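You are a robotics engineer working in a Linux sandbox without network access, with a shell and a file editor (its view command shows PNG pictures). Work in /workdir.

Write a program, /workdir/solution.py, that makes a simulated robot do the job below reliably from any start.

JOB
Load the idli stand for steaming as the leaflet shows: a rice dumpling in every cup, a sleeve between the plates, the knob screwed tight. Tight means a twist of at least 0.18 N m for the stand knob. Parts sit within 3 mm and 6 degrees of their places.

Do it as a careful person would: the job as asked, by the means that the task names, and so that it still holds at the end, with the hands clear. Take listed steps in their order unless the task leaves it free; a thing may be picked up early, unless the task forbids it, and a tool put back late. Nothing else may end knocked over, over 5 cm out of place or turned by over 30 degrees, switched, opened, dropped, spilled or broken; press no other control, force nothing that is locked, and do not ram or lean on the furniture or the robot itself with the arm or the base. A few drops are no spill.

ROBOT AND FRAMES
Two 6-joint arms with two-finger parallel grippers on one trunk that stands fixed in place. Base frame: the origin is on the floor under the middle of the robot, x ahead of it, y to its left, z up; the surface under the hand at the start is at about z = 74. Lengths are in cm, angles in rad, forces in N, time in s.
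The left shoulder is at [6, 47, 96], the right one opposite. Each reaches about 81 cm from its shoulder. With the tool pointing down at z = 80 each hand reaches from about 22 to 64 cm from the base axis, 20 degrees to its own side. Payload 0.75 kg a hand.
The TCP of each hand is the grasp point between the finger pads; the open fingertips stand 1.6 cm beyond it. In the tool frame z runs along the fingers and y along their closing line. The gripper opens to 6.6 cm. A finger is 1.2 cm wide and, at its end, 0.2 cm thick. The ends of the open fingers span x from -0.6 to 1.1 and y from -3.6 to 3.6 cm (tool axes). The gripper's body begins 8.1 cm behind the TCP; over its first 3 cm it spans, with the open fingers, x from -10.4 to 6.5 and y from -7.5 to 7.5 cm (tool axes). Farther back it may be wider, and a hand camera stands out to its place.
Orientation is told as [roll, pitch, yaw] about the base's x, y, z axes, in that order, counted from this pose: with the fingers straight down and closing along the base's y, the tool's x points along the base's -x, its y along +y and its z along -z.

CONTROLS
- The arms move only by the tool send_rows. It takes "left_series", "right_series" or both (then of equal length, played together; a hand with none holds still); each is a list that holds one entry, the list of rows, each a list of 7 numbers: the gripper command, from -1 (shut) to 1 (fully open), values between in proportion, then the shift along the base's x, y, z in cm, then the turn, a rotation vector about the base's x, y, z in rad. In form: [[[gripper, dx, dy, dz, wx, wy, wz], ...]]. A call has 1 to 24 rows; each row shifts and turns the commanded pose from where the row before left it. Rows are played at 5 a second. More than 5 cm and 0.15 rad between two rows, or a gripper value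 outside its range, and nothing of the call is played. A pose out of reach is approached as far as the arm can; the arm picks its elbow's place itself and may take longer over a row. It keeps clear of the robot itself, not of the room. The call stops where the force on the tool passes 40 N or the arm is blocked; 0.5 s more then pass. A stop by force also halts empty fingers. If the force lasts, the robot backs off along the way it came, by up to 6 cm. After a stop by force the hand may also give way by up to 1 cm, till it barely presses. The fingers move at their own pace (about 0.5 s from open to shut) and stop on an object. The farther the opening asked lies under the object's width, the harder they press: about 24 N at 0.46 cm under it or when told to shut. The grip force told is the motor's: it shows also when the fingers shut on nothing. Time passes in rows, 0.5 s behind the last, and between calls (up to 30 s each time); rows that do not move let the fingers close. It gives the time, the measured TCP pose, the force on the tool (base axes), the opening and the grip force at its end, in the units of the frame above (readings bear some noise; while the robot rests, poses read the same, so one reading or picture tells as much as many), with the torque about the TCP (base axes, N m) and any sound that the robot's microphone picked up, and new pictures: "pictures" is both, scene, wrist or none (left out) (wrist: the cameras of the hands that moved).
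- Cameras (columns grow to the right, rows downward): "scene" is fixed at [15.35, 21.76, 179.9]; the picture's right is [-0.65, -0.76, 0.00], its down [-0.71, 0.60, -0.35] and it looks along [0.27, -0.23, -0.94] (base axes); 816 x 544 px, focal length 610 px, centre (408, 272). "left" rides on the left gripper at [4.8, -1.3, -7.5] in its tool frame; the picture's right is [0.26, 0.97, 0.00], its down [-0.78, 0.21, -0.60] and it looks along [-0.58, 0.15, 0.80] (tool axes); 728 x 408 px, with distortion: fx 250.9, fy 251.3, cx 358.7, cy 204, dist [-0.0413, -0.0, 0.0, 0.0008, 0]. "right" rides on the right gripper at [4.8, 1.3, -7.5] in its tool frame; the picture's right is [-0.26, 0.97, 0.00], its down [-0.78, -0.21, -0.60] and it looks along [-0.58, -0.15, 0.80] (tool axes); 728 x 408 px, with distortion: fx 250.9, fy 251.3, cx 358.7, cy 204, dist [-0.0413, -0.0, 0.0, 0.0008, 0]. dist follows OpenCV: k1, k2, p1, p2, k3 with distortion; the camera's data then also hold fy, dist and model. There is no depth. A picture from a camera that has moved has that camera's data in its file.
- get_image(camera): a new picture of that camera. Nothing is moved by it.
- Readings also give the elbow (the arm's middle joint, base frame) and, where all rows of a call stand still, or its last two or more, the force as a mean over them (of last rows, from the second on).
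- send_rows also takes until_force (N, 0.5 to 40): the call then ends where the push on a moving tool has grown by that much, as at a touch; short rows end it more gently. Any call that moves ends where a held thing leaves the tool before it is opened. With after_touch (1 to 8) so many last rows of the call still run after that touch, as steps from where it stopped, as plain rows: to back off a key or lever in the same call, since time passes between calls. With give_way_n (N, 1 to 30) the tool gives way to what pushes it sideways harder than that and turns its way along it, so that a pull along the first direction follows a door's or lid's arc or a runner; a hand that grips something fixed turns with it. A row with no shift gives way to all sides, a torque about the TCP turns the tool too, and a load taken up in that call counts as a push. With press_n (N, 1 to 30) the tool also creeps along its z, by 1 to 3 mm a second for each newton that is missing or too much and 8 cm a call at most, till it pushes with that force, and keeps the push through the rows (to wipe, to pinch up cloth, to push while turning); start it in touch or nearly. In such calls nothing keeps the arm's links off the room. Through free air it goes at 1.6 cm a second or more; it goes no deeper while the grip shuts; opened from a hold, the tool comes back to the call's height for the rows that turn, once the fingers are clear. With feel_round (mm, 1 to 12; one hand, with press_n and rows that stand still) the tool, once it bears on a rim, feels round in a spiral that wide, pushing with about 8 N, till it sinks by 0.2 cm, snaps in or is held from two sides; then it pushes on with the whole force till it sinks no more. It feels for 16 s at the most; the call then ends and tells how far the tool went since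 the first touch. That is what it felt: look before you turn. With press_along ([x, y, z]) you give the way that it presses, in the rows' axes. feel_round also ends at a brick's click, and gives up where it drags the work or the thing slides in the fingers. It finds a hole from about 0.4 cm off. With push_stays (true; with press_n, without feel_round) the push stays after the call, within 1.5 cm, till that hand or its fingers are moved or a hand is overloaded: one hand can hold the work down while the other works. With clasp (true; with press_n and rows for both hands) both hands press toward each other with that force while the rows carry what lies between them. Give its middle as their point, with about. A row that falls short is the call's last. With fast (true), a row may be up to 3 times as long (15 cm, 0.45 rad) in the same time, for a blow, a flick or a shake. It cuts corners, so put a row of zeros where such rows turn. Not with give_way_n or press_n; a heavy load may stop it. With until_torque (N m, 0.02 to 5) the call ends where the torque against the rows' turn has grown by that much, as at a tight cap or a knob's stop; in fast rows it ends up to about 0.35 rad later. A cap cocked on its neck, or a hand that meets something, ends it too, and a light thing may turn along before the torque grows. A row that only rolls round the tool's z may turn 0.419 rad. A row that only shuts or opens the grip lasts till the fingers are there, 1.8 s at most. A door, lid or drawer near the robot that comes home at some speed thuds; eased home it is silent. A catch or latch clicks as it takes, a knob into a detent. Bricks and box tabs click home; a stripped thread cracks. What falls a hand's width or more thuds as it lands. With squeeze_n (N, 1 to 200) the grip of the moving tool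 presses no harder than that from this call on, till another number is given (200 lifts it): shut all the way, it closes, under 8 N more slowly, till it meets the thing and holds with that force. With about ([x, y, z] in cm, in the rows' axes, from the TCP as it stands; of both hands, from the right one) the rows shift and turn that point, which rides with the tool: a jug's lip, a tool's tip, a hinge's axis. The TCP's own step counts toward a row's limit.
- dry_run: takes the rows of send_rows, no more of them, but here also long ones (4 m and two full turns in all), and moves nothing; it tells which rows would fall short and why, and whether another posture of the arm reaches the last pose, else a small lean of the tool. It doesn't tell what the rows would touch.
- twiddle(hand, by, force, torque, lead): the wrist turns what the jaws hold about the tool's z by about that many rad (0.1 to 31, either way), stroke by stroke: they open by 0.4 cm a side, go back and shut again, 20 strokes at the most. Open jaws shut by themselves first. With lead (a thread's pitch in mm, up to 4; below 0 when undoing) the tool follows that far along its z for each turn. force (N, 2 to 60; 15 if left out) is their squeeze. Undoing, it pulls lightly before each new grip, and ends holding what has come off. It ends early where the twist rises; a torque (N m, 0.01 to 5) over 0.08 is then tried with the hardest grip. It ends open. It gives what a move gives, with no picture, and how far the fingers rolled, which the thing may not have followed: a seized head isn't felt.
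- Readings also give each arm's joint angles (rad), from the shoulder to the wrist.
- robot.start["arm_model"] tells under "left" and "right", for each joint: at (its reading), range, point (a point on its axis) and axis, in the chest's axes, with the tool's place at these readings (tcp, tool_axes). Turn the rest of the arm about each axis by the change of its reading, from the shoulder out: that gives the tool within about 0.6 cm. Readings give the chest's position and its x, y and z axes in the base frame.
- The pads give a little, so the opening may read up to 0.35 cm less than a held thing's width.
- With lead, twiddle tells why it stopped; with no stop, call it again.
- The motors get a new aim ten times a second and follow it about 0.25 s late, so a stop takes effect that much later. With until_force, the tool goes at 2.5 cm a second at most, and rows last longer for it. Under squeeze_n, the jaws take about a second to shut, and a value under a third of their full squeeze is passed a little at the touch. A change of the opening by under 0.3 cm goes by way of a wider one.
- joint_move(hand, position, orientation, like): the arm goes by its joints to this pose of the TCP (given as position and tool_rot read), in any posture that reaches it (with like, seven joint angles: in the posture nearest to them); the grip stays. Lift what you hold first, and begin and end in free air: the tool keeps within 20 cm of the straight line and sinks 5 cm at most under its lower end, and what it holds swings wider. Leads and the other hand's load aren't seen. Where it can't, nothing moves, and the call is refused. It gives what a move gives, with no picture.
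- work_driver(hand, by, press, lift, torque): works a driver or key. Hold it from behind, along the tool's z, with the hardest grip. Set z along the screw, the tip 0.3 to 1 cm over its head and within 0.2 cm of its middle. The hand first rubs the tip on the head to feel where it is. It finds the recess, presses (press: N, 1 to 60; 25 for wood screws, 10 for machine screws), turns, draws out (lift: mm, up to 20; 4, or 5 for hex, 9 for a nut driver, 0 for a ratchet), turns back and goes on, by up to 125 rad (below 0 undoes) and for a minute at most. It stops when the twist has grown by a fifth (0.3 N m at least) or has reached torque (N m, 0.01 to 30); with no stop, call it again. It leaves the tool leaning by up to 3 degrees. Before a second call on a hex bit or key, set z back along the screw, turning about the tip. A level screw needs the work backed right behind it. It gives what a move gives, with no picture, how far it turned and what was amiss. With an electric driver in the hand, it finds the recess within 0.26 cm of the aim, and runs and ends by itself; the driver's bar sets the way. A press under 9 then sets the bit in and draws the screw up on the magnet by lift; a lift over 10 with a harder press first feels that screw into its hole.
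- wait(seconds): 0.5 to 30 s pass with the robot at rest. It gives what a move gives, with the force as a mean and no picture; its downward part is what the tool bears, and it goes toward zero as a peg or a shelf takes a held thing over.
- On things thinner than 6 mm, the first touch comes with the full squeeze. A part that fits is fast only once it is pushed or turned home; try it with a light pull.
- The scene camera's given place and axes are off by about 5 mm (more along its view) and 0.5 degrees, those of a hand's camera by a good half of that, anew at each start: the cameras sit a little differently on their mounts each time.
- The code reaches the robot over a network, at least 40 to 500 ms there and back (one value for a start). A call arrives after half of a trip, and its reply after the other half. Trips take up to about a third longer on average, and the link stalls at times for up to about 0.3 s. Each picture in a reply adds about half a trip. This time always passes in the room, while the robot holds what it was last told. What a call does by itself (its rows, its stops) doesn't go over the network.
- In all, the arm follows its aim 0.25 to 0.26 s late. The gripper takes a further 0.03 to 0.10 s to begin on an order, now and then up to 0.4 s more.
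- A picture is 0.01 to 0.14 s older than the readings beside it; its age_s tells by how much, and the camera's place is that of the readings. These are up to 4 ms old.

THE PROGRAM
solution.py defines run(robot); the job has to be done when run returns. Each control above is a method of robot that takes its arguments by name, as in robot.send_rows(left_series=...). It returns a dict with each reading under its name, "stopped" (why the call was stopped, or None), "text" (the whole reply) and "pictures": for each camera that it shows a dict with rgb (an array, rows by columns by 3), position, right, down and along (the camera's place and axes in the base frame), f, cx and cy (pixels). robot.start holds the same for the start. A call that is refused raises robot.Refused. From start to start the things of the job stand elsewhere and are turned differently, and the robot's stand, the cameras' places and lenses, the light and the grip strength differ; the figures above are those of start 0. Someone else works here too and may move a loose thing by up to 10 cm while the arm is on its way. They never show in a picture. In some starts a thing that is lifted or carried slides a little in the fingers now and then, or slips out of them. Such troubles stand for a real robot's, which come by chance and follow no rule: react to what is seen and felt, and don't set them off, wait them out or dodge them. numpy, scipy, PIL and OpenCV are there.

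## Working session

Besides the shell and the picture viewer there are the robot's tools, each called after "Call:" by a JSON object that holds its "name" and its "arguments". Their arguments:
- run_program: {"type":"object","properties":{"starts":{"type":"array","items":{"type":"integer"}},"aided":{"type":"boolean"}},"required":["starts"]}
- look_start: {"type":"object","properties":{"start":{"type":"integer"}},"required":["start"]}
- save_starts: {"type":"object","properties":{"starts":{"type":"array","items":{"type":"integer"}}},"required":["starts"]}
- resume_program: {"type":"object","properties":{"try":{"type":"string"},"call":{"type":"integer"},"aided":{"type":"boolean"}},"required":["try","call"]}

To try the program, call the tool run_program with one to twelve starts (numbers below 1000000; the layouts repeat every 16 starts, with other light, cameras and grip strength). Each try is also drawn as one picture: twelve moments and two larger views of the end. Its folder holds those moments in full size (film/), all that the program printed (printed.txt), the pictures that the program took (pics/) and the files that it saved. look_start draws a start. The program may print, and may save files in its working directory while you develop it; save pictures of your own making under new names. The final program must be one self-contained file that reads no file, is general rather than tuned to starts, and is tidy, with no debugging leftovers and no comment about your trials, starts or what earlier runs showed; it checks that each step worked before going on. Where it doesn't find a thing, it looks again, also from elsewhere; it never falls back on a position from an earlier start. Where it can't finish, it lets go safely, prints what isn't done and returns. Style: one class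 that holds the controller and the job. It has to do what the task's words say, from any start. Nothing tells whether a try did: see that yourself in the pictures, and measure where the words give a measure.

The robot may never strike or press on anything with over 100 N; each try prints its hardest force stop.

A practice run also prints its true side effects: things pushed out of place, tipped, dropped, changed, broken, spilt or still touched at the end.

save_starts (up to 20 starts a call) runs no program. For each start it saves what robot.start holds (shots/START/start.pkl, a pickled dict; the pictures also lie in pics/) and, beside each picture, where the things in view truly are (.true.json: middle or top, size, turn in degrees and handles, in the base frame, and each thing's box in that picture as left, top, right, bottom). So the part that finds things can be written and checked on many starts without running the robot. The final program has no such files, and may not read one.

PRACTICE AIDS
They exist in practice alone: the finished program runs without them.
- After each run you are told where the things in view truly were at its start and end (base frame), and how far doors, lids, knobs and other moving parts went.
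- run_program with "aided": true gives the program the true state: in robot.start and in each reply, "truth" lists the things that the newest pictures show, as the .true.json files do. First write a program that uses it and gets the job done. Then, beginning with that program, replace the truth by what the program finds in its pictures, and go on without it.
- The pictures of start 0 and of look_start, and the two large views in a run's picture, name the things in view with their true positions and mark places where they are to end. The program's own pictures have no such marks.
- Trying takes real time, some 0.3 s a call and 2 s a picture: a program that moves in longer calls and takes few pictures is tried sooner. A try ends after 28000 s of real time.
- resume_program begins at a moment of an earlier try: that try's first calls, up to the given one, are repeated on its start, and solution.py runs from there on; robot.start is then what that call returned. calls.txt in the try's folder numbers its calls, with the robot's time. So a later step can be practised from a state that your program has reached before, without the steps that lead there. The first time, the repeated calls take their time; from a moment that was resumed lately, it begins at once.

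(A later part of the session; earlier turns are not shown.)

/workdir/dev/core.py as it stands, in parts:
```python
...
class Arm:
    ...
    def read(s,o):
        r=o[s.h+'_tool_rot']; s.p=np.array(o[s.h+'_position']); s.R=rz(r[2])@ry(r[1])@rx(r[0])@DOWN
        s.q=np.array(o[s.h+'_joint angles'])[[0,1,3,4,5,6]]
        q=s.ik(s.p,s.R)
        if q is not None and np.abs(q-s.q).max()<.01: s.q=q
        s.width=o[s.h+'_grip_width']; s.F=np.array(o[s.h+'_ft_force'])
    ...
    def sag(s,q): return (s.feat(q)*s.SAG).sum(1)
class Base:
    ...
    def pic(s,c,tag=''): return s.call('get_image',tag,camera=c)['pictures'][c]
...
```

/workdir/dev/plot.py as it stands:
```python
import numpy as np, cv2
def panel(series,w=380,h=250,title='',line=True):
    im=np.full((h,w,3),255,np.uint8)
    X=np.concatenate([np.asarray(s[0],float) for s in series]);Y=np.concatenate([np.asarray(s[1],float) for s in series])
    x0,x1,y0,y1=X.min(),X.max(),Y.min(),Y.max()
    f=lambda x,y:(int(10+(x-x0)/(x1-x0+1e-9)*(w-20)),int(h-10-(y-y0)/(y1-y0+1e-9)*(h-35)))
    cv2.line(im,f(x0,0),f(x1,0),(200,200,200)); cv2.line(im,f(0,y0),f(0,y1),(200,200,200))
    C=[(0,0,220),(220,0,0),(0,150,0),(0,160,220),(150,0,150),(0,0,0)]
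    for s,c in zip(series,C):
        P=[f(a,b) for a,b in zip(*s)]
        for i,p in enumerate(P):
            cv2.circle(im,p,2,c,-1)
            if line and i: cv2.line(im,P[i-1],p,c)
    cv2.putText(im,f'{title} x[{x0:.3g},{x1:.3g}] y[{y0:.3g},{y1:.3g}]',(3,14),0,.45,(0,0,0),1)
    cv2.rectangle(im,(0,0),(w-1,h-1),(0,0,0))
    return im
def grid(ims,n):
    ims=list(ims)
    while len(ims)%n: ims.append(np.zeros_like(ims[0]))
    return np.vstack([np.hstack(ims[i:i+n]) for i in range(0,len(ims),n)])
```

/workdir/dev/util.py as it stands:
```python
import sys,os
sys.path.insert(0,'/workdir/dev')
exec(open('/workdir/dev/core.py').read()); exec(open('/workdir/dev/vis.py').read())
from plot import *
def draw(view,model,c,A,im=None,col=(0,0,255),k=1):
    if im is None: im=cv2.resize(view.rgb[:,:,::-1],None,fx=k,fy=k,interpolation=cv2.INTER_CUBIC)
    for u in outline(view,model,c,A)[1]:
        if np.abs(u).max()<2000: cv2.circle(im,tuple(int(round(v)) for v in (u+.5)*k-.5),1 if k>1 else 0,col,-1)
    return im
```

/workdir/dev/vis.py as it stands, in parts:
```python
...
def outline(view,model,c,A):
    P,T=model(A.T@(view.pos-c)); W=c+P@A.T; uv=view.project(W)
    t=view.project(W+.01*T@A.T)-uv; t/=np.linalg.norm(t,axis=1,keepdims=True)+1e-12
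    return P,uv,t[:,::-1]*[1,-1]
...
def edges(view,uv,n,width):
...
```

View /workdir/dev/a.png

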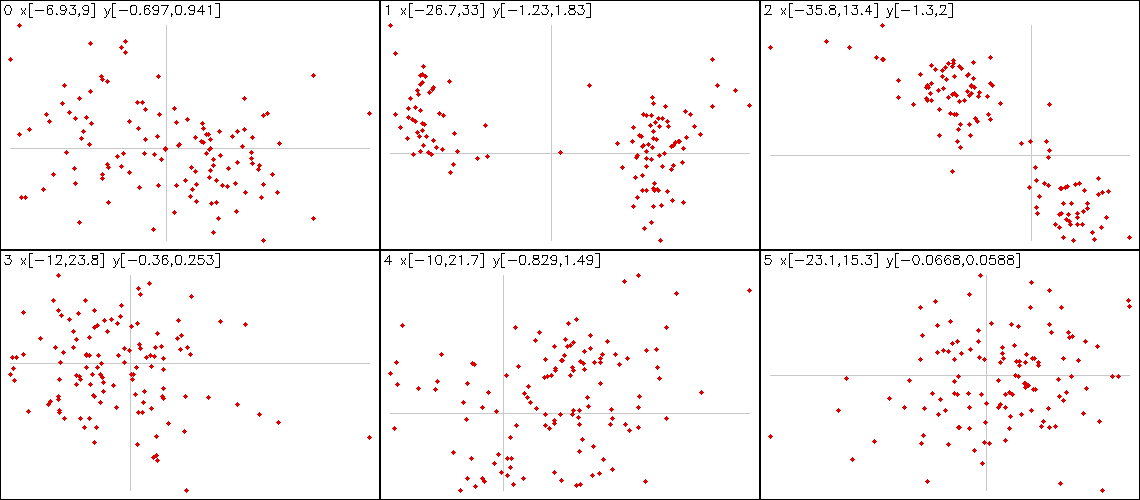

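```bash
mkdir -p /workdir/src && cd /workdir && python3 -c "
import pickle
st=pickle.load(open('shots/3/start.pkl','rb'))
for c in ('left','scene'): print({k:v for k,v in st['pictures'][c].items() if k!='rgb'})
L,M=pickle.load(open('runs/005_start1/log.pkl','rb'))
print(L[4][2]['text']); print(L[5][2].keys(), L[5][2]['text']); print(L[1][2]['text'])
"
cat > src/a_base.py <<'E'
"""Loads the idli stand as its leaflet shows: three plates, each filled with four dumplings,
the middle one staggered, a sleeve between each two, and the knob screwed tight on top.

Lengths are in cm and angles in rad. A part's place is the middle of its foot.
"""
import itertools
import math
from types import SimpleNamespace as Record

import cv2
import numpy as np
from scipy.optimize import least_squares

deg = math.radians
TAU = 2 * math.pi
EYE, UP = np.eye(3), np.array([0.0, 0.0, 1.0])
DOWN, MIRROR = np.diag([-1.0, 1.0, -1.0]), np.diag([1.0, -1.0, 1.0])

# The table and the parts.
TABLE, BOARD = 74.0, 74.9
BASE_RADIUS, COLLAR_TOP, ROD_RADIUS, ROD_TOP = 6.2, 1.4, 0.4, 16.3
PLATE_RADIUS, DECK, HUB_RADIUS, HUB_TOP, CUP_RADIUS, CUP_CIRCLE = 7.67, 1.4, 1.09, 3.2, 2.54, 4.5
DUMPLING_RADIUS, DUMPLING_HALF = 1.85, 1.65
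SLEEVE_RADIUS, SLEEVE_TOP = 1.1, 1.8
KNOB_RADIUS, KNOB_STEM, KNOB_NECK, KNOB_TOP = 1.55, 1.0, 1.6, 3.0

# The arms: link lengths, joint friction as a dead band, and sag under their own weight.
UPPER_ARM, FOREARM, HAND, ELBOW_BEND = math.hypot(30, 6), 30.0, 20.0, math.atan2(6, 30)
DEAD_BAND = np.array([2.3, 19.0, 8.5, 2.3, 3.3, 3.5]) * 1e-3
SAG = np.array([[0, 14, 0, 0, 0, 0], [0, 14, 6, 0, 0, 0], [0, 7, -4, 10, 15, 0]]).T * 1e-3
OPEN = 6.6


# ---------------------------------------------------------------- geometry

def vec(*values):
    return np.array(values, float)


def norm(v):
    return float(np.linalg.norm(v))


def wrap(angle, period=TAU):
    return (angle + period / 2) % period - period / 2


def rot(vector):
    return cv2.Rodrigues(np.array(vector, float))[0]


def rotvec(R):
    axis = vec(R[2, 1] - R[1, 2], R[0, 2] - R[2, 0], R[1, 0] - R[0, 1]) / 2
    sine = norm(axis)
    return axis if sine < 1e-9 else axis * math.atan2(sine, (np.trace(R) - 1) / 2) / sine


def ry(angle):
    c, s = math.cos(angle), math.sin(angle)
    return np.array([[c, 0, s], [0, 1, 0], [-s, 0, c]])


def rz(angle):
    c, s = math.cos(angle), math.sin(angle)
    return np.array([[c, -s, 0], [s, c, 0], [0, 0, 1]])


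def bearing(v):
    return math.atan2(v[1], v[0])


def heading(angle):
    return vec(math.cos(angle), math.sin(angle), 0)


def apart(a, b):
    """The level distance between two places."""
    return math.hypot(a[0] - b[0], a[1] - b[1])


def attitude(yaw, tilt):
    """Tool axes with the fingers raised by tilt from straight down, toward the bearing yaw."""
    return rz(yaw) @ ry(-tilt) @ DOWN


# ---------------------------------------------------------------- kinematics

def links(q):
    """The frames of turret, upper arm, forearm and tool of a right arm."""
    turret = rz(q[0])
    fore = turret @ ry(q[1] + q[2])
    return turret, turret @ ry(q[1] + ELBOW_BEND), fore, fore @ rz(q[3]) @ ry(q[4]) @ rz(q[5])


def forward(arm, q):
    _, upper, fore, tool = links(q)
    p = UPPER_ARM * upper[:, 2] + FOREARM * fore[:, 2] + HAND * tool[:, 2]
    return arm.shoulder + arm.side @ p, arm.side @ tool @ arm.side


def inverse(arm, p, R):
    """The joint angles for a tool pose, elbow up; None where it is out of reach."""
    R = arm.side @ R @ arm.side
    wrist = arm.side @ (p - arm.shoulder) - HAND * R[:, 2]
    cosine = (wrist @ wrist - UPPER_ARM ** 2 - FOREARM ** 2) / (2 * UPPER_ARM * FOREARM)
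    if abs(cosine) > 1:
        return None
    elbow = math.acos(cosine)
    lift = (math.atan2(math.hypot(wrist[0], wrist[1]), wrist[2])
            - math.atan2(FOREARM * math.sin(elbow), UPPER_ARM + FOREARM * cosine))
    W = (rz(bearing(wrist)) @ ry(lift + elbow)).T @ R
    return vec(bearing(wrist), lift - ELBOW_BEND, elbow + ELBOW_BEND, math.atan2(W[1, 2], W[0, 2]),
               math.acos(np.clip(W[2, 2], -1, 1)), math.atan2(W[2, 1], -W[2, 0]))


def levers(q):
    """For each joint, the torque arm of a unit weight at the end of each unit link."""
    turret, upper, fore, tool = links(q)
    axes = np.array([UP, turret[:, 1], turret[:, 1], fore[:, 2], fore @ rz(q[3])[:, 1], tool[:, 2]])
    table = np.zeros((6, 3))
    for column, (link, joints) in enumerate(((upper[:, 2], 2), (fore[:, 2], 3), (tool[:, 2], 6))):
        table[:joints, column] = axes[:joints, 0] * link[1] - axes[:joints, 1] * link[0]
    return table


# ---------------------------------------------------------------- outlines of the parts
# An outline takes the camera's place in the part's frame; it gives edge points and tangents.

def ring(radius, z, count, at=(0, 0), middle=0.0, span=TAU):
    a = middle + span * ((np.arange(count) + 0.5) / count - 0.5)
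    return (np.c_[at[0] + radius * np.cos(a), at[1] + radius * np.sin(a), np.full(count, z)],
            np.c_[-np.sin(a), np.cos(a), np.zeros(count)])


def flanks(radius, low, high, count, eye):
    spread = math.acos(min(1.0, radius / max(math.hypot(eye[0], eye[1]), 1e-6)))
    z = np.linspace(low, high, count)[:, None] * UP
    return (np.vstack([radius * heading(bearing(eye) + s * spread) + z for s in (1, -1)]),
            np.tile(UP, (2 * count, 1)))


def near_arc(radius, z, count, eye):
    return ring(radius, z, count, middle=bearing(eye), span=deg(160))


def join(*pieces):
    return np.vstack([p[0] for p in pieces]), np.vstack([p[1] for p in pieces])


def cup_places():
    return [CUP_CIRCLE * heading(k * TAU / 4) for k in range(4)]


def rim_outline(eye):
    return ring(PLATE_RADIUS, DECK - 0.03, 96)


def plate_outline(eye):
    return join(rim_outline(eye), ring(HUB_RADIUS, HUB_TOP, 24),
                *[ring(CUP_RADIUS, DECK, 28, cup) for cup in cup_places()])


def dumpling_outline(eye):
    size = vec(DUMPLING_RADIUS, DUMPLING_RADIUS, DUMPLING_HALF)
    e = (eye - DUMPLING_HALF * UP) / size
    far = max(norm(e), 1.01)
    e = e / norm(e)
    u = np.cross(e, vec(0.31, 0.53, 0.11))
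    u /= norm(u)
    v = np.cross(e, u)
    t = np.arange(40)[:, None] * TAU / 40
    edge = e / far + math.sqrt(1 - far ** -2) * (u * np.cos(t) + v * np.sin(t))
    return edge * size + DUMPLING_HALF * UP, (v * np.cos(t) - u * np.sin(t)) * size


def sleeve_outline(eye):
    return join(ring(SLEEVE_RADIUS, SLEEVE_TOP, 32), flanks(SLEEVE_RADIUS, 0.2, SLEEVE_TOP - 0.2, 6, eye),
                near_arc(SLEEVE_RADIUS, 0, 12, eye))


def knob_outline(eye):
    return join(ring(KNOB_RADIUS, KNOB_TOP, 20, middle=bearing(-eye), span=deg(180)),
                flanks(KNOB_RADIUS, KNOB_NECK, KNOB_TOP, 5, eye), near_arc(KNOB_RADIUS, KNOB_NECK, 12, eye),
                flanks(KNOB_STEM, 0.1, 0.8, 3, eye), near_arc(KNOB_STEM, 0, 8, eye))


def stand_outline(eye):
    return join(ring(BASE_RADIUS, 0.4, 72), flanks(ROD_RADIUS, COLLAR_TOP + 0.5, ROD_TOP - 0.3, 20, eye))


# ---------------------------------------------------------------- pictures

def camera_axes(picture):
    u, _, vt = np.linalg.svd(np.array([picture["right"], picture["down"], picture["along"]], float))
    return u @ vt


def make_view(picture, position, axes):
    """A picture with its camera (axes as rows), prepared for finding edges."""
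    lab = cv2.cvtColor(picture["rgb"].astype(np.float32) / 255, cv2.COLOR_RGB2Lab)
    return Record(position=position, axes=axes, tensors={},
                  focal=vec(picture["f"], picture.get("fy", picture["f"])),
                  centre=vec(picture["cx"], picture["cy"]) - 0.5,
                  lens=np.array(picture.get("dist", np.zeros(5)), float),
                  lab=cv2.GaussianBlur(lab * np.float32([1, 1.6, 1.6]), (0, 0), 0.6),
                  hidden=np.zeros(lab.shape[:2], np.uint8))


def project(view, points):
    local = (points - view.position) @ view.axes.T
    x = local[..., :2] / np.maximum(local[..., 2:], 1e-3)
    r2, k = np.minimum((x * x).sum(-1, keepdims=True), 5.0), view.lens
    bent = x * (1 + r2 * (k[0] + r2 * (k[1] + r2 * k[4])))
    bent += 2 * x * (x[..., :1] * k[3] + x[..., 1:] * k[2]) + r2 * k[[3, 2]]
    return bent * view.focal + view.centre


def hide(view, bodies, margin=3):
    """The view without the pixels that these convex bodies (sets of points) cover."""
    hidden = view.hidden.copy()
    for body in bodies:
        body = body[(body - view.position) @ view.axes[2] > 0.5]
        if len(body) > 2:
            hull = cv2.convexHull(project(view, body).clip(-3000, 3000).round().astype(np.int32))
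            cv2.fillConvexPoly(hidden, hull, 1)
            cv2.polylines(hidden, [hull], True, 1, 2 * margin)
    return Record(**{**vars(view), "hidden": hidden})


def visible(view, pixels):
    rows, columns = view.hidden.shape
    u = np.clip(pixels[..., 0], 0, columns - 1).astype(int)
    v = np.clip(pixels[..., 1], 0, rows - 1).astype(int)
    return (u > 1) & (u < columns - 2) & (v > 1) & (v < rows - 2) & (view.hidden[v, u] == 0)


def sample(image, pixels):
    pixels = pixels.astype(np.float32)
    return cv2.remap(image, pixels[..., 0], pixels[..., 1], cv2.INTER_LINEAR, borderMode=cv2.BORDER_REPLICATE)


def trace(view, outline, place, axes):
    """An outline's points (from the part's place), their pixels, and its normals in the picture."""
    points, tangents = outline(axes.T @ (view.position - place))
    points = points @ axes.T
    pixels = project(view, place + points)
    along = project(view, place + points + 0.01 * tangents @ axes.T) - pixels
    along /= np.linalg.norm(along, axis=1, keepdims=True) + 1e-12
    return points, pixels, along[:, ::-1] * [1, -1]


def edge_score(view, pixels, normals, blur):
    """From 0 to 1: how well each row of pixels lies on edges that run across the normals."""
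    if blur not in view.tensors:
        smooth = cv2.GaussianBlur(view.lab, (0, 0), blur)
        gx, gy = (cv2.Sobel(smooth, -1, dx, 1 - dx, scale=blur / 8) for dx in (1, 0))
        view.tensors[blur] = np.dstack([(gx * gx).sum(2), (gx * gy).sum(2), (gy * gy).sum(2)])
    t, (nx, ny) = sample(view.tensors[blur], pixels), normals.T
    across = np.maximum(nx * nx * t[..., 0] + 2 * nx * ny * t[..., 1] + ny * ny * t[..., 2], 0)
    along = np.maximum(t[..., 0] + t[..., 2] - across, 0)
    strength, seen = np.maximum(np.sqrt(across) - 1.5 * np.sqrt(along), 0), visible(view, pixels)
    return (seen * strength / (strength + 1.5)).sum(-1) / np.maximum(seen.sum(-1), 0.6 * len(normals))


def scan(view, outline, place, axes, reach, height=0.0):
    """Scores a grid of places around a guess; gives the places, their scores and the grid's step."""
    points, _, normals = trace(view, outline, place, axes)
    scale = view.focal[0] / norm(place - view.position)
    step = max(2 / scale, reach / 16)
    level, upright = (np.arange(-round(r / step), round(r / step) + 1) * step for r in (reach, height))
    places = place + np.stack(np.meshgrid(level, level, upright), -1).reshape(-1, 3)
    blur, skip = round(np.clip(1.4 * step * scale, 2, 8)) / 2, max(1, len(points) // 90)
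    return places, edge_score(view, project(view, places[:, None] + points[::skip]), normals[::skip], blur), step


def peaks(places, scores, spacing, count):
    found = []
    while len(found) < count and scores.max() > 0:
        best = int(np.argmax(scores))
        found.append(places[best])
        scores = np.where(np.linalg.norm(places - places[best], axis=1) < spacing, 0, scores)
    return found


def nearest_edges(view, pixels, normals, width):
    """Each pixel's offset along its normal to the best edge within width, and that edge's weight."""
    steps = np.arange(-width - 1, width + 1.01, 0.5)
    line, along = pixels[:, None] + steps[:, None] * normals[:, None], normals[:, None, ::-1] * [-1, 1]
    profile = sum(sample(view.lab, line + k * along) for k in (-1, 0, 1)) / 3
    slope, steps = np.linalg.norm(profile[:, 2:] - profile[:, :-2], axis=2), steps[2:-2]
    is_peak = (slope[:, 1:-1] >= slope[:, :-2]) & (slope[:, 1:-1] >= slope[:, 2:])
    best = np.argmax(np.sqrt(slope[:, 1:-1]) * is_peak * np.exp(-0.5 * (steps / width) ** 2), 1)
    row = np.arange(len(best))
    a, b, c = (slope[row, best + k] for k in range(3))
    offset = steps[best] + 0.25 * np.clip((a - c) / np.minimum(a - 2 * b + c, -1e-6), -1, 1)
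    return offset, visible(view, pixels) * is_peak[row, best] * b * b / (b * b + 4)


def fit(view, outline, place, axes, doubt, widths=(5, 3, 2, 2), start=None):
    """Fits an outline to the picture's edges. doubt: how far off the guess may be, in three
    shifts and three turns. The result's quality is the share of the visible outline on edges."""
    doubt = np.maximum(np.array(doubt, float), 1e-6)
    change = np.zeros(6) if start is None else np.r_[start - place, 0, 0, 0]
    for width in widths:
        at = place + change[:3]
        points, pixels, normals = trace(view, outline, at, rot(change[3:]) @ axes)
        offset, weight = nearest_edges(view, pixels, normals, width)
        motions = list(EYE) + [np.cross(axis, points) for axis in EYE]
        J = np.stack([((project(view, at + points + 1e-3 * m) - pixels) * normals).sum(1)
                      for m in motions], 1) * 1e3 * doubt
        step = np.zeros(6)
        for _ in range(5):
            w = weight / (1 + ((offset - J @ step) / (0.3 * width)) ** 2) ** 2
            H = J.T @ (J * w[:, None]) + np.eye(6)
            step = np.linalg.solve(H, J.T @ (w * offset) - change / doubt)
        change = change + step * doubt
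    seen = visible(view, pixels)
    return Record(place=place + change[:3], axes=rot(change[3:]) @ axes, seen=seen.mean(),
                  quality=(weight * (np.abs(offset - J @ step) < 0.9)).sum() / max(seen.sum(), 0.3 * len(seen)),
                  cov=np.linalg.inv(H) * np.outer(doubt, doubt))
E
cat > dev/u2.py <<'E'
import sys,os,pickle,json,time,glob
sys.path.insert(0,'/workdir/dev')
for _f in sorted(glob.glob('/workdir/src/[a-y]_*.py')): exec(compile(open(_f).read(),_f,'exec'))
from plot import panel,grid
np.set_printoptions(precision=2,suppress=True,linewidth=200)
def rgb_of(view): return (cv2.cvtColor(view.lab/np.float32([1,1.6,1.6]),cv2.COLOR_Lab2BGR)*255).clip(0,255).astype(np.uint8)
def draw(view,outline,c,A,im=None,col=(0,0,255),k=1):
    if im is None: im=cv2.resize(rgb_of(view),None,fx=k,fy=k,interpolation=cv2.INTER_CUBIC)
    px=trace(view,outline,np.array(c,float),A)[1]; ok=visible(view,px)
    for u,o in zip(px,ok):
        if np.abs(u).max()<2000: cv2.circle(im,tuple(int(round(v)) for v in (u+.5)*k-.5),1 if k>1 else 0,col if o else (255,128,0),-1)
    return im
def crop(im,view,c,r,k=1):
    u=((project(view,np.array(c,float))+.5)*k).astype(int); r=int(r*k)
    return cv2.copyMakeBorder(im,2000,2000,2000,2000,0)[2000+u[1]-r:2000+u[1]+r,2000+u[0]-r:2000+u[0]+r]
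E
```

```text
{'position': array([ 22.8 ,   7.8 , 114.74]), 'right': array([-0.2552,  0.9668,  0.0131]), 'down': array([0.779 , 0.1976, 0.5951]), 'along': array([ 0.5727,  0.1621, -0.8036]), 'f': 250.9, 'cx': 358.7, 'cy': 204.0, 'fy': 251.3, 'dist': array([-0.0413, -0.    ,  0.    ,  0.0008,  0.    ]), 'model': 'radial', 'age_s': 0.024}
{'position': array([ 15.47,  17.98, 179.38]), 'right': array([-0.1018, -0.9948,  0.    ]), 'down': array([-0.9336,  0.0955, -0.3452]), 'along': array([ 0.3434, -0.0351, -0.9385]), 'f': 747.3, 'cx': 408.0, 'cy': 272.0, 'age_s': 0.025}
time: 6.3
left_position: [48.12, 44.0, 92.17]
left_tool_rot: [-0.003, 0.005, -0.066]
left_ft_force: [-3.8, 0.7, -0.8]
left_torque: [0.0, -0.1, 0.0]
left_grip_width: 6.59
left_finger_force: 0.1
left_joint angles: [0.07, 0.293, 0.0, 1.648, 0.005, 1.208, 0.002]
left_elbow: [20.24, 46.04, 123.24]
right_position: [28.0, -29.9, 99.29]
right_tool_rot: [-0.005, 0.028, 0.52]
right_ft_force: [1.7, 2.1, 0.5]
right_torque: [0.0, 0.12, 0.01]
right_grip_width: 6.63
right_finger_force: 0.0
right_joint angles: [0.661, -0.218, 0.0, 2.035, -0.002, 1.353, 0.141]
right_elbow: [5.52, -47.58, 126.31]
left joints allow a turn about the tool's z of: [2.967, -2.967]
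chest position: [-0.01, 0.02, 96.0]
chest axes: [[1.0, 0.0, 0.0], [0.0, 1.0, 0.0], [0.0, 0.0, 1.0]]
dict_keys(['stopped', 'text', 'taken', 'truth', 'pictures']) taken
time: 1.5
left_position: [28.13, 29.89, 99.33]
left_tool_rot: [0.003, 0.028, -0.522]
left_ft_force: [1.3, -2.4, 1.1]
left_torque: [0.08, 0.03, 0.02]
left_grip_width: 6.59
left_finger_force: 0.0
left_joint angles: [0.658, -0.215, 0.0, 2.032, 0.0, 1.354, 0.134]
left_elbow: [5.48, 47.41, 126.59]
right_position: [33.52, -11.42, 103.21]
right_tool_rot: [-0.01, 0.007, 0.002]
right_ft_force: [0.5, 1.6, 0.5]
right_torque: [-0.07, 0.05, 0.0]
right_grip_width: 6.63
right_finger_force: 0.0
right_joint angles: [0.913, 0.326, 0.0, 1.223, 0.0, 1.606, 0.909]
right_elbow: [15.35, -35.26, 122.49]
chest position: [-0.01, 0.02, 96.0]
chest axes: [[1.0, 0.0, 0.0], [0.0, 1.0, 0.0], [0.0, 0.0, 1.0]]
```

```bash
cd /workdir && cat > src/b_find.py <<'E'


# ---------------------------------------------------------------- finding the parts

def top_colour(view, part, place):
    """Lightness and colourfulness of a part's upper face, and the lightness around it."""
    face, around = (sample(view.lab, project(view, place + ring(*r, 24)[0])[None])[0]
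                    for r in (part.face, (1.25 * part.radius + 0.3, part.face[1])))
    light, a, b = np.median(face, axis=0)
    return light, math.hypot(a, b) / (light + 16), np.median(around[:, 0])


def looks_white(light, colour, around):
    return light > 35 and colour < 0.6 and light > 0.9 * around


def looks_steel(light, colour, around):
    return light > 15 and colour < 0.5


def looks_black(light, colour, around):
    return light < 0.7 * around


STAND = Record(name="stand", outline=stand_outline, rough=stand_outline, radius=BASE_RADIUS,
               face=(4.5, 0.4), looks=looks_steel, least=0.5)
PLATE = Record(name="plate", outline=plate_outline, rough=rim_outline, radius=PLATE_RADIUS,
               face=(7.3, DECK), looks=looks_steel, least=0.45)
DUMPLING = Record(name="dumpling", outline=dumpling_outline, rough=dumpling_outline, radius=DUMPLING_RADIUS,
                  face=(0.7, 2.2), looks=looks_white, least=0.6)
SLEEVE = Record(name="sleeve", outline=sleeve_outline, rough=sleeve_outline, radius=SLEEVE_RADIUS,
                face=(0.85, SLEEVE_TOP), looks=looks_steel, least=0.5)
KNOB = Record(name="knob", outline=knob_outline, rough=knob_outline, radius=KNOB_RADIUS,
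              face=(0.8, KNOB_TOP), looks=looks_black, least=0.4)


def refine(view, part, guess, start, doubt, axes=None):
    """Fits a part from a rough start. A plate's turn is searched for unless axes are given."""
    if part is PLATE and axes is None:
        rim = fit(view, rim_outline, guess, EYE, doubt, start=start)
        yaws = np.arange(30) * TAU / 120
        traces = [trace(view, plate_outline, rim.place, rz(yaw)) for yaw in yaws]
        axes = rz(yaws[np.argmax([edge_score(view, t[1][None], t[2], 1.5)[0] for t in traces])])
        start = rim.place
    found = fit(view, part.outline, guess, EYE if axes is None else axes, doubt, start=start)
    found.part = part
    found.sure = found.quality > part.least and found.seen > 0.3 and part.looks(*top_colour(view, part, found.place))
    return found


def locate(view, part, guess, reach, height=0.15, lean=0.01, axes=None):
    """The part nearest in looks to what is expected within reach of the guess, or None."""
    places, scores, step = scan(view, part.rough if axes is None else part.outline, guess,
                                EYE if axes is None else axes, reach, height)
    doubt = [reach, reach, height, lean, lean, 0.1 * (part is PLATE)]
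    found = [refine(view, part, guess, start, doubt, axes) for start in peaks(places, scores, 3 * step, 3)]
    return max((f for f in found if f.sure), key=lambda f: f.quality, default=None)


def survey(view, part, level):
    """All parts of one kind that a picture shows at about this level within the arms' reach."""
    places, scores = [], []
    for x, y in itertools.product(np.arange(20, 76, 6.0), np.arange(-60, 67, 6.0)):
        tile = vec(x, y, level)
        near = (tile - view.position) @ view.axes[2] > 6
        if near and visible(view, project(view, tile + ring(3, 0, 8)[0])).any():
            grid, score, _ = scan(view, part.rough, tile, EYE, 3.1)
            places.append(grid)
            scores.append(score)
    if not places:
        return []
    starts = peaks(np.vstack(places), np.concatenate(scores), 0.7 * part.radius, 40 if part.radius < 3 else 10)
    doubt = [1, 1, 0.5, 0.01, 0.01, 0.1 * (part is PLATE)]
    found = []
    for f in sorted((refine(view, part, p, p, doubt) for p in starts), key=lambda f: -f.quality):
        if f.sure and f.seen > 0.6 and all(apart(f.place, g.place) > 1.7 * part.radius for g in found):
            found.append(f)
    return found
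E
cat > dev/t1.py <<'E'
from u2 import *
def truth(s):
    T={}
    for c in ('scene','left','right'):
        for t in json.load(open(f'shots/{s}/pics/000_{c}.true.json'))['things']: T[(t['name'],tuple(t['centre']))]=t
    return list(T.values())
if __name__=='__main__':
  ims=[]
  for s in range(16):
    st=pickle.load(open(f'shots/{s}/start.pkl','rb')); pic=st['pictures']['scene']; v=make_view(pic,pic['position'],camera_axes(pic)); T=truth(s)
    im=None; t0=time.time(); print('---',s)
    for part,col in ((PLATE,(0,0,255)),(STAND,(0,255,0)),(DUMPLING,(255,0,255)),(SLEEVE,(0,255,255)),(KNOB,(255,255,0))):
        F=survey(v,part,TABLE if part is STAND else BOARD); o=[]
        for f in F:
            d=min([apart(f.place,t['centre']) for t in T if part.name in t['name']]+[99])
            o.append('%s%.2f(%d,%.2f,%d)'%('' if d<2 else '!',f.quality,*top_colour(v,part,f.place)))
            im=draw(v,part.outline,f.place,f.axes,im,col)
        print(part.name,len(F),' '.join(o[:3]+o[3:][-3:]))
    print('%.1fs'%(time.time()-t0)); ims.append(im)
  cv2.imwrite('dev/a.png',grid([ims[i] for i in (0,3,6,10)],2))
E
time python3 dev/t1.py
```

```text
--- 0
plate 3 0.75(39,0.08,34) 0.74(36,0.14,36) 0.69(35,0.14,18)
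stand 1 0.66(38,0.06,26)
dumpling 12 !0.92(70,0.11,49) 0.92(72,0.10,58) 0.92(69,0.11,48) 0.89(70,0.10,50) 0.87(69,0.10,55) 0.86(71,0.10,48)
sleeve 9 0.80(77,0.05,53) 0.77(76,0.05,49) !0.57(22,0.33,40) !0.51(30,0.06,42) !0.50(49,0.04,40) !0.50(72,0.09,53)
knob 7 !0.79(30,0.06,54) !0.48(9,0.09,36) !0.45(24,0.29,55) !0.44(30,0.10,44) !0.43(35,0.22,52) !0.43(34,0.25,55)
3.2s
--- 1
plate 3 0.79(46,0.28,45) 0.71(44,0.24,39) 0.66(50,0.27,31)
stand 0 
dumpling 12 0.98(87,0.20,55) !0.96(88,0.17,65) 0.95(87,0.19,55) 0.91(86,0.20,60) 0.88(87,0.19,52) !0.63(54,0.26,59)
sleeve 8 !0.83(51,0.26,40) 0.81(89,0.15,61) 0.79(89,0.15,64) !0.60(87,0.17,69) !0.59(17,0.20,36) !0.52(51,0.29,60)
knob 2 !0.53(26,0.68,63) !0.49(10,0.21,48)
3.6s
--- 2
plate 3 0.79(45,0.14,43) 0.76(48,0.16,28) 0.69(43,0.11,43)
stand 1 0.74(44,0.08,34)
dumpling 13 0.98(86,0.12,57) 0.97(88,0.10,64) 0.97(84,0.12,53) 0.91(87,0.12,68) !0.90(84,0.14,62) !0.68(57,0.07,60)
sleeve 12 !0.90(50,0.14,38) 0.86(95,0.02,57) 0.84(95,0.02,61) !0.52(22,0.39,52) !0.52(86,0.09,65) !0.51(82,0.11,61)
knob 6 !0.55(38,0.27,57) !0.48(12,0.10,30) !0.47(43,0.30,63) !0.43(18,0.36,55) !0.42(19,0.48,55) !0.41(18,0.04,48)
4.2s
--- 3
plate 3 0.83(50,0.15,27) 0.80(47,0.13,47) 0.80(48,0.10,46)
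stand 1 0.95(54,0.07,39)
dumpling 12 0.98(90,0.10,58) 0.94(88,0.11,63) !0.93(91,0.09,62) !0.80(89,0.12,60) 0.76(88,0.08,45) !0.63(57,0.06,57)
sleeve 9 !0.85(48,0.08,44) !0.85(53,0.06,41) 0.79(94,0.04,62) !0.58(82,0.11,44) !0.55(57,0.15,46) !0.53(91,0.09,69)
knob 5 !0.50(8,0.05,27) !0.49(11,0.07,52) !0.44(10,0.14,46) !0.42(45,0.27,65) !0.40(43,0.23,63)
4.0s
--- 4
plate 3 0.85(55,0.18,54) 0.81(56,0.16,31) 0.55(53,0.11,41)
stand 1 0.65(42,0.02,38)
dumpling 12 0.98(98,0.09,56) 0.98(97,0.09,59) 0.98(98,0.08,57) !0.94(99,0.07,61) 0.87(99,0.06,69) !0.83(99,0.07,64)
sleeve 9 0.81(92,0.04,65) !0.80(54,0.12,51) 0.78(98,0.02,70) !0.54(64,0.08,12) !0.54(69,0.15,70) !0.53(64,0.11,47)
knob 4 !0.72(38,0.04,67) !0.52(13,0.03,36) !0.52(20,0.04,31) !0.46(41,0.28,60)
4.2s
--- 5
plate 3 0.84(47,0.13,28) 0.79(47,0.14,46) 0.73(46,0.08,45)
stand 1 0.77(47,0.07,37)
dumpling 9 0.97(92,0.08,60) 0.94(88,0.09,64) 0.93(92,0.08,64) !0.86(90,0.09,62) 0.82(84,0.10,59) 0.81(87,0.09,64)
sleeve 13 0.85(98,0.01,63) 0.81(98,0.01,61) !0.79(48,0.07,42) !0.51(63,0.05,44) !0.51(65,0.05,49) !0.50(92,0.08,69)
knob 6 !0.50(43,0.24,65) !0.49(31,0.31,61) !0.48(30,0.27,54) !0.47(14,0.05,62) !0.43(19,0.47,54) !0.42(15,0.10,25)
3.7s
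--- 6
plate 2 0.77(60,0.21,26) 0.68(57,0.27,41)
stand 0 
dumpling 14 0.99(99,0.05,48) 0.99(97,0.09,44) 0.99(99,0.08,38) 0.86(95,0.10,35) !0.76(49,0.20,51) !0.65(54,0.14,51)
sleeve 8 0.96(59,0.30,66) 0.90(53,0.32,62) !0.55(84,0.06,52) !0.52(19,0.26,22) !0.52(98,0.08,87) !0.50(98,0.10,86)
knob 2 !0.86(19,0.19,68) !0.50(13,0.11,24)
3.1s
--- 7
plate 3 0.83(57,0.20,57) 0.77(60,0.18,33) 0.73(59,0.13,55)
stand 1 0.87(68,0.12,47)
dumpling 13 0.96(96,0.06,71) 0.92(96,0.04,78) 0.90(95,0.06,71) !0.74(95,0.03,85) !0.70(95,0.03,85) !0.67(77,0.19,72)
sleeve 15 !0.89(62,0.17,49) 0.89(97,0.04,73) !0.87(58,0.19,50) !0.54(36,0.07,32) !0.51(65,0.18,74) !0.50(53,0.09,73)
knob 4 !0.89(54,0.08,81) !0.53(48,0.33,78) !0.45(16,0.12,38) !0.41(46,0.33,79)
4.0s
--- 8
plate 3 0.81(50,0.23,28) 0.77(48,0.19,46) 0.75(48,0.22,47)
stand 1 0.76(52,0.12,38)
dumpling 12 0.98(94,0.14,58) !0.97(96,0.12,67) 0.96(92,0.18,68) 0.91(92,0.19,72) 0.91(93,0.20,76) !0.65(98,0.13,70)
sleeve 9 !0.82(59,0.10,42) 0.80(97,0.04,65) 0.79(98,0.05,68) !0.56(19,0.15,37) !0.55(31,0.35,63) !0.54(57,0.12,64)
knob 4 !0.79(50,0.12,73) !0.53(13,0.19,30) !0.47(13,0.11,29) !0.44(16,0.10,88)
3.7s
--- 9
plate 3 0.88(52,0.09,29) 0.80(55,0.09,52) 0.77(54,0.05,49)
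stand 1 0.80(52,0.04,38)
dumpling 10 !0.97(97,0.04,68) 0.94(94,0.07,78) 0.92(92,0.08,66) 0.89(98,0.03,73) 0.87(90,0.07,65) 0.87(97,0.04,71)
sleeve 10 0.85(98,0.02,67) 0.83(97,0.01,68) !0.76(57,0.07,45) !0.54(93,0.07,67) !0.54(18,0.37,49) !0.53(25,0.38,54)
knob 5 !0.82(50,0.09,74) !0.53(13,0.09,30) !0.52(45,0.25,67) !0.52(18,0.13,54) !0.50(38,0.24,59)
3.0s
--- 10
plate 3 0.82(57,0.12,55) 0.81(62,0.12,36) 0.79(56,0.09,55)
stand 1 0.77(59,0.03,43)
dumpling 12 0.98(98,0.06,61) 0.98(98,0.06,68) 0.96(98,0.06,77) 0.92(98,0.06,69) 0.91(98,0.06,70) !0.90(98,0.06,73)
sleeve 10 !0.90(66,0.03,50) 0.86(97,0.04,71) 0.85(98,0.04,77) !0.54(64,0.03,62) !0.53(69,0.49,37) !0.51(52,0.02,71)
knob 2 !0.84(54,0.03,80) !0.43(14,0.11,51)
3.6s
--- 11
plate 3 0.81(48,0.19,46) 0.77(45,0.20,25) 0.74(50,0.15,43)
stand 2 0.94(56,0.13,39) !0.56(15,0.14,24)
dumpling 11 !0.97(90,0.16,63) 0.97(86,0.17,58) 0.97(90,0.15,61) 0.75(90,0.11,60) 0.72(89,0.18,46) !0.61(55,0.45,58)
sleeve 16 !0.89(58,0.08,47) 0.85(97,0.04,64) 0.81(97,0.04,61) !0.52(58,0.08,42) !0.51(61,0.07,51) !0.51(87,0.19,69)
knob 6 !0.58(44,0.29,63) !0.54(22,0.11,53) !0.53(21,0.54,57) !0.51(18,0.11,41) !0.51(12,0.14,42) !0.45(21,0.14,53)
2.9s
--- 12
plate 3 0.90(51,0.09,50) 0.89(53,0.13,50) 0.83(57,0.13,37)
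stand 1 0.86(64,0.06,43)
dumpling 13 0.98(92,0.13,62) 0.98(97,0.07,61) !0.97(98,0.06,70) 0.90(97,0.08,69) 0.85(99,0.03,77) !0.60(64,0.01,53)
sleeve 14 !0.95(55,0.13,51) !0.94(53,0.09,46) !0.91(62,0.08,48) !0.53(99,0.03,78) !0.52(94,0.12,64) !0.51(39,0.36,65)
knob 4 !0.50(23,0.53,63) !0.48(27,0.44,68) !0.45(24,0.50,59) !0.41(16,0.02,35)
4.2s
--- 13
plate 3 0.76(51,0.14,37) 0.74(47,0.14,46) 0.70(45,0.11,45)
stand 1 0.90(56,0.07,37)
dumpling 10 0.97(89,0.10,58) 0.96(92,0.07,64) 0.96(92,0.07,64) !0.89(91,0.08,68) 0.89(89,0.09,60) 0.84(92,0.07,72)
sleeve 11 !0.89(53,0.14,43) 0.81(95,0.02,62) !0.77(48,0.08,41) !0.52(19,0.09,26) !0.51(33,0.32,54) !0.50(44,0.27,55)
knob 6 !0.65(9,0.07,55) !0.53(19,0.09,56) !0.47(20,0.07,31) !0.45(25,0.37,58) !0.42(23,0.29,61) !0.41(4,0.10,17)
4.0s
--- 14
plate 3 0.82(54,0.16,53) 0.81(54,0.16,30) 0.76(53,0.10,51)
stand 1 0.81(55,0.08,43)
dumpling 10 0.95(98,0.11,64) 0.92(99,0.09,74) 0.84(99,0.07,78) !0.75(99,0.04,78) !0.75(99,0.05,70) 0.72(99,0.09,84)
sleeve 10 !0.78(55,0.09,49) !0.74(56,0.15,45) !0.73(55,0.16,44) !0.53(65,0.35,47) 0.52(76,0.28,77) !0.50(41,0.35,76)
knob 5 !0.83(49,0.04,80) !0.49(16,0.03,37) !0.48(50,0.27,77) !0.47(4,0.09,20) !0.40(21,0.06,48)
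3.8s
--- 15
plate 3 0.85(53,0.25,29) 0.81(51,0.24,51) 0.76(52,0.20,50)
stand 1 0.90(59,0.17,39)
dumpling 10 0.99(89,0.21,57) !0.98(93,0.16,62) 0.98(92,0.17,60) 0.85(93,0.18,56) 0.84(93,0.18,67) !0.66(60,0.16,65)
sleeve 15 !0.84(52,0.23,43) !0.82(56,0.19,45) !0.81(54,0.23,43) !0.53(17,0.34,39) !0.52(15,0.09,37) !0.50(33,0.37,66)
knob 3 !0.85(40,0.10,72) !0.59(17,0.11,24) !0.42(18,0.08,42)
3.6s
real	0m59.582s
user	0m59.439s
sys	0m0.215s
```

View /workdir/dev/a.png

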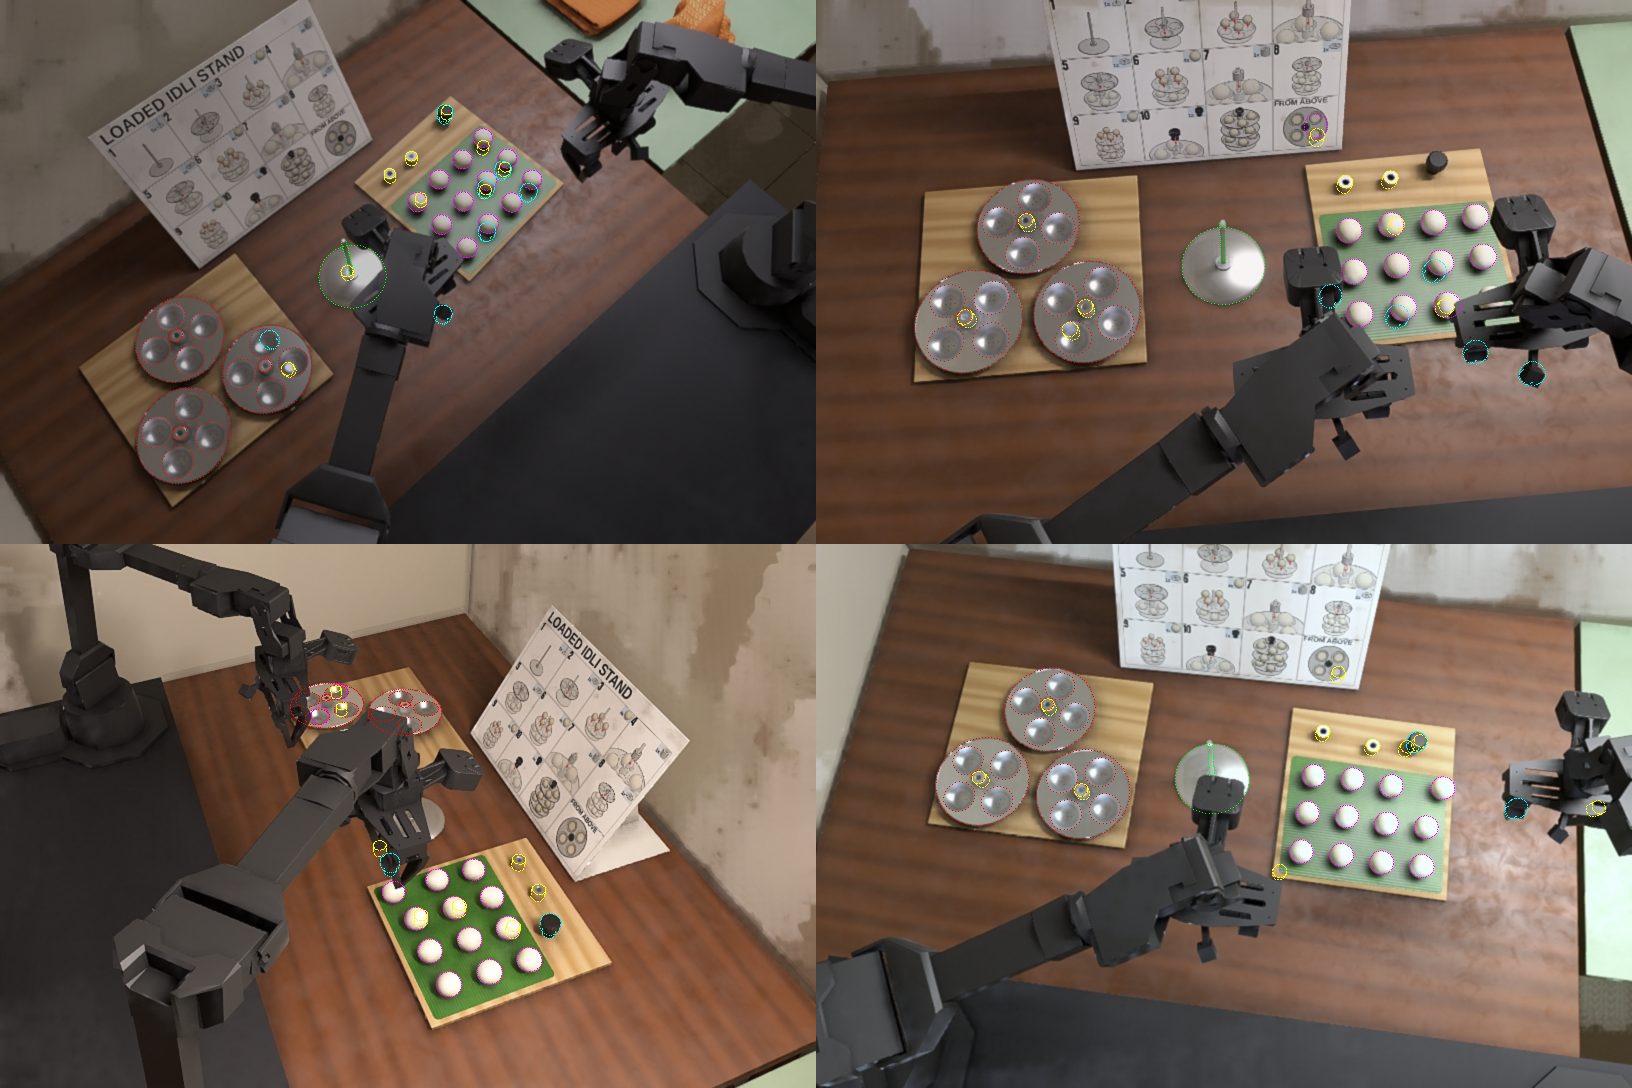

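```bash
cd /workdir && cat > dev/an13.py <<'E'
from util import *
L,M=pickle.load(open('runs/004_start0/log.pkl','rb')); a=Arm(L[0][2],'left')
F=[m for m in M if m[1].startswith('fine')]
Y=np.array([m[4]-m[5]-a.sag(m[5]) for m in F])*1000; S=np.array([m[7] for m in F]); Mv=np.array([m[5]-m[2] for m in F])*1000
ims=[panel([(np.arange(len(Y)),Y[:,j])],title='lag %d'%j) for j in range(6)]+[panel([(Mv[1:,j],Y[1:,j])],title='lag vs move %d'%j,line=False) for j in range(6)]
cv2.imwrite('dev/a.png',grid(ims,3))
E
python3 dev/an13.py
```

```text
(no output)
```

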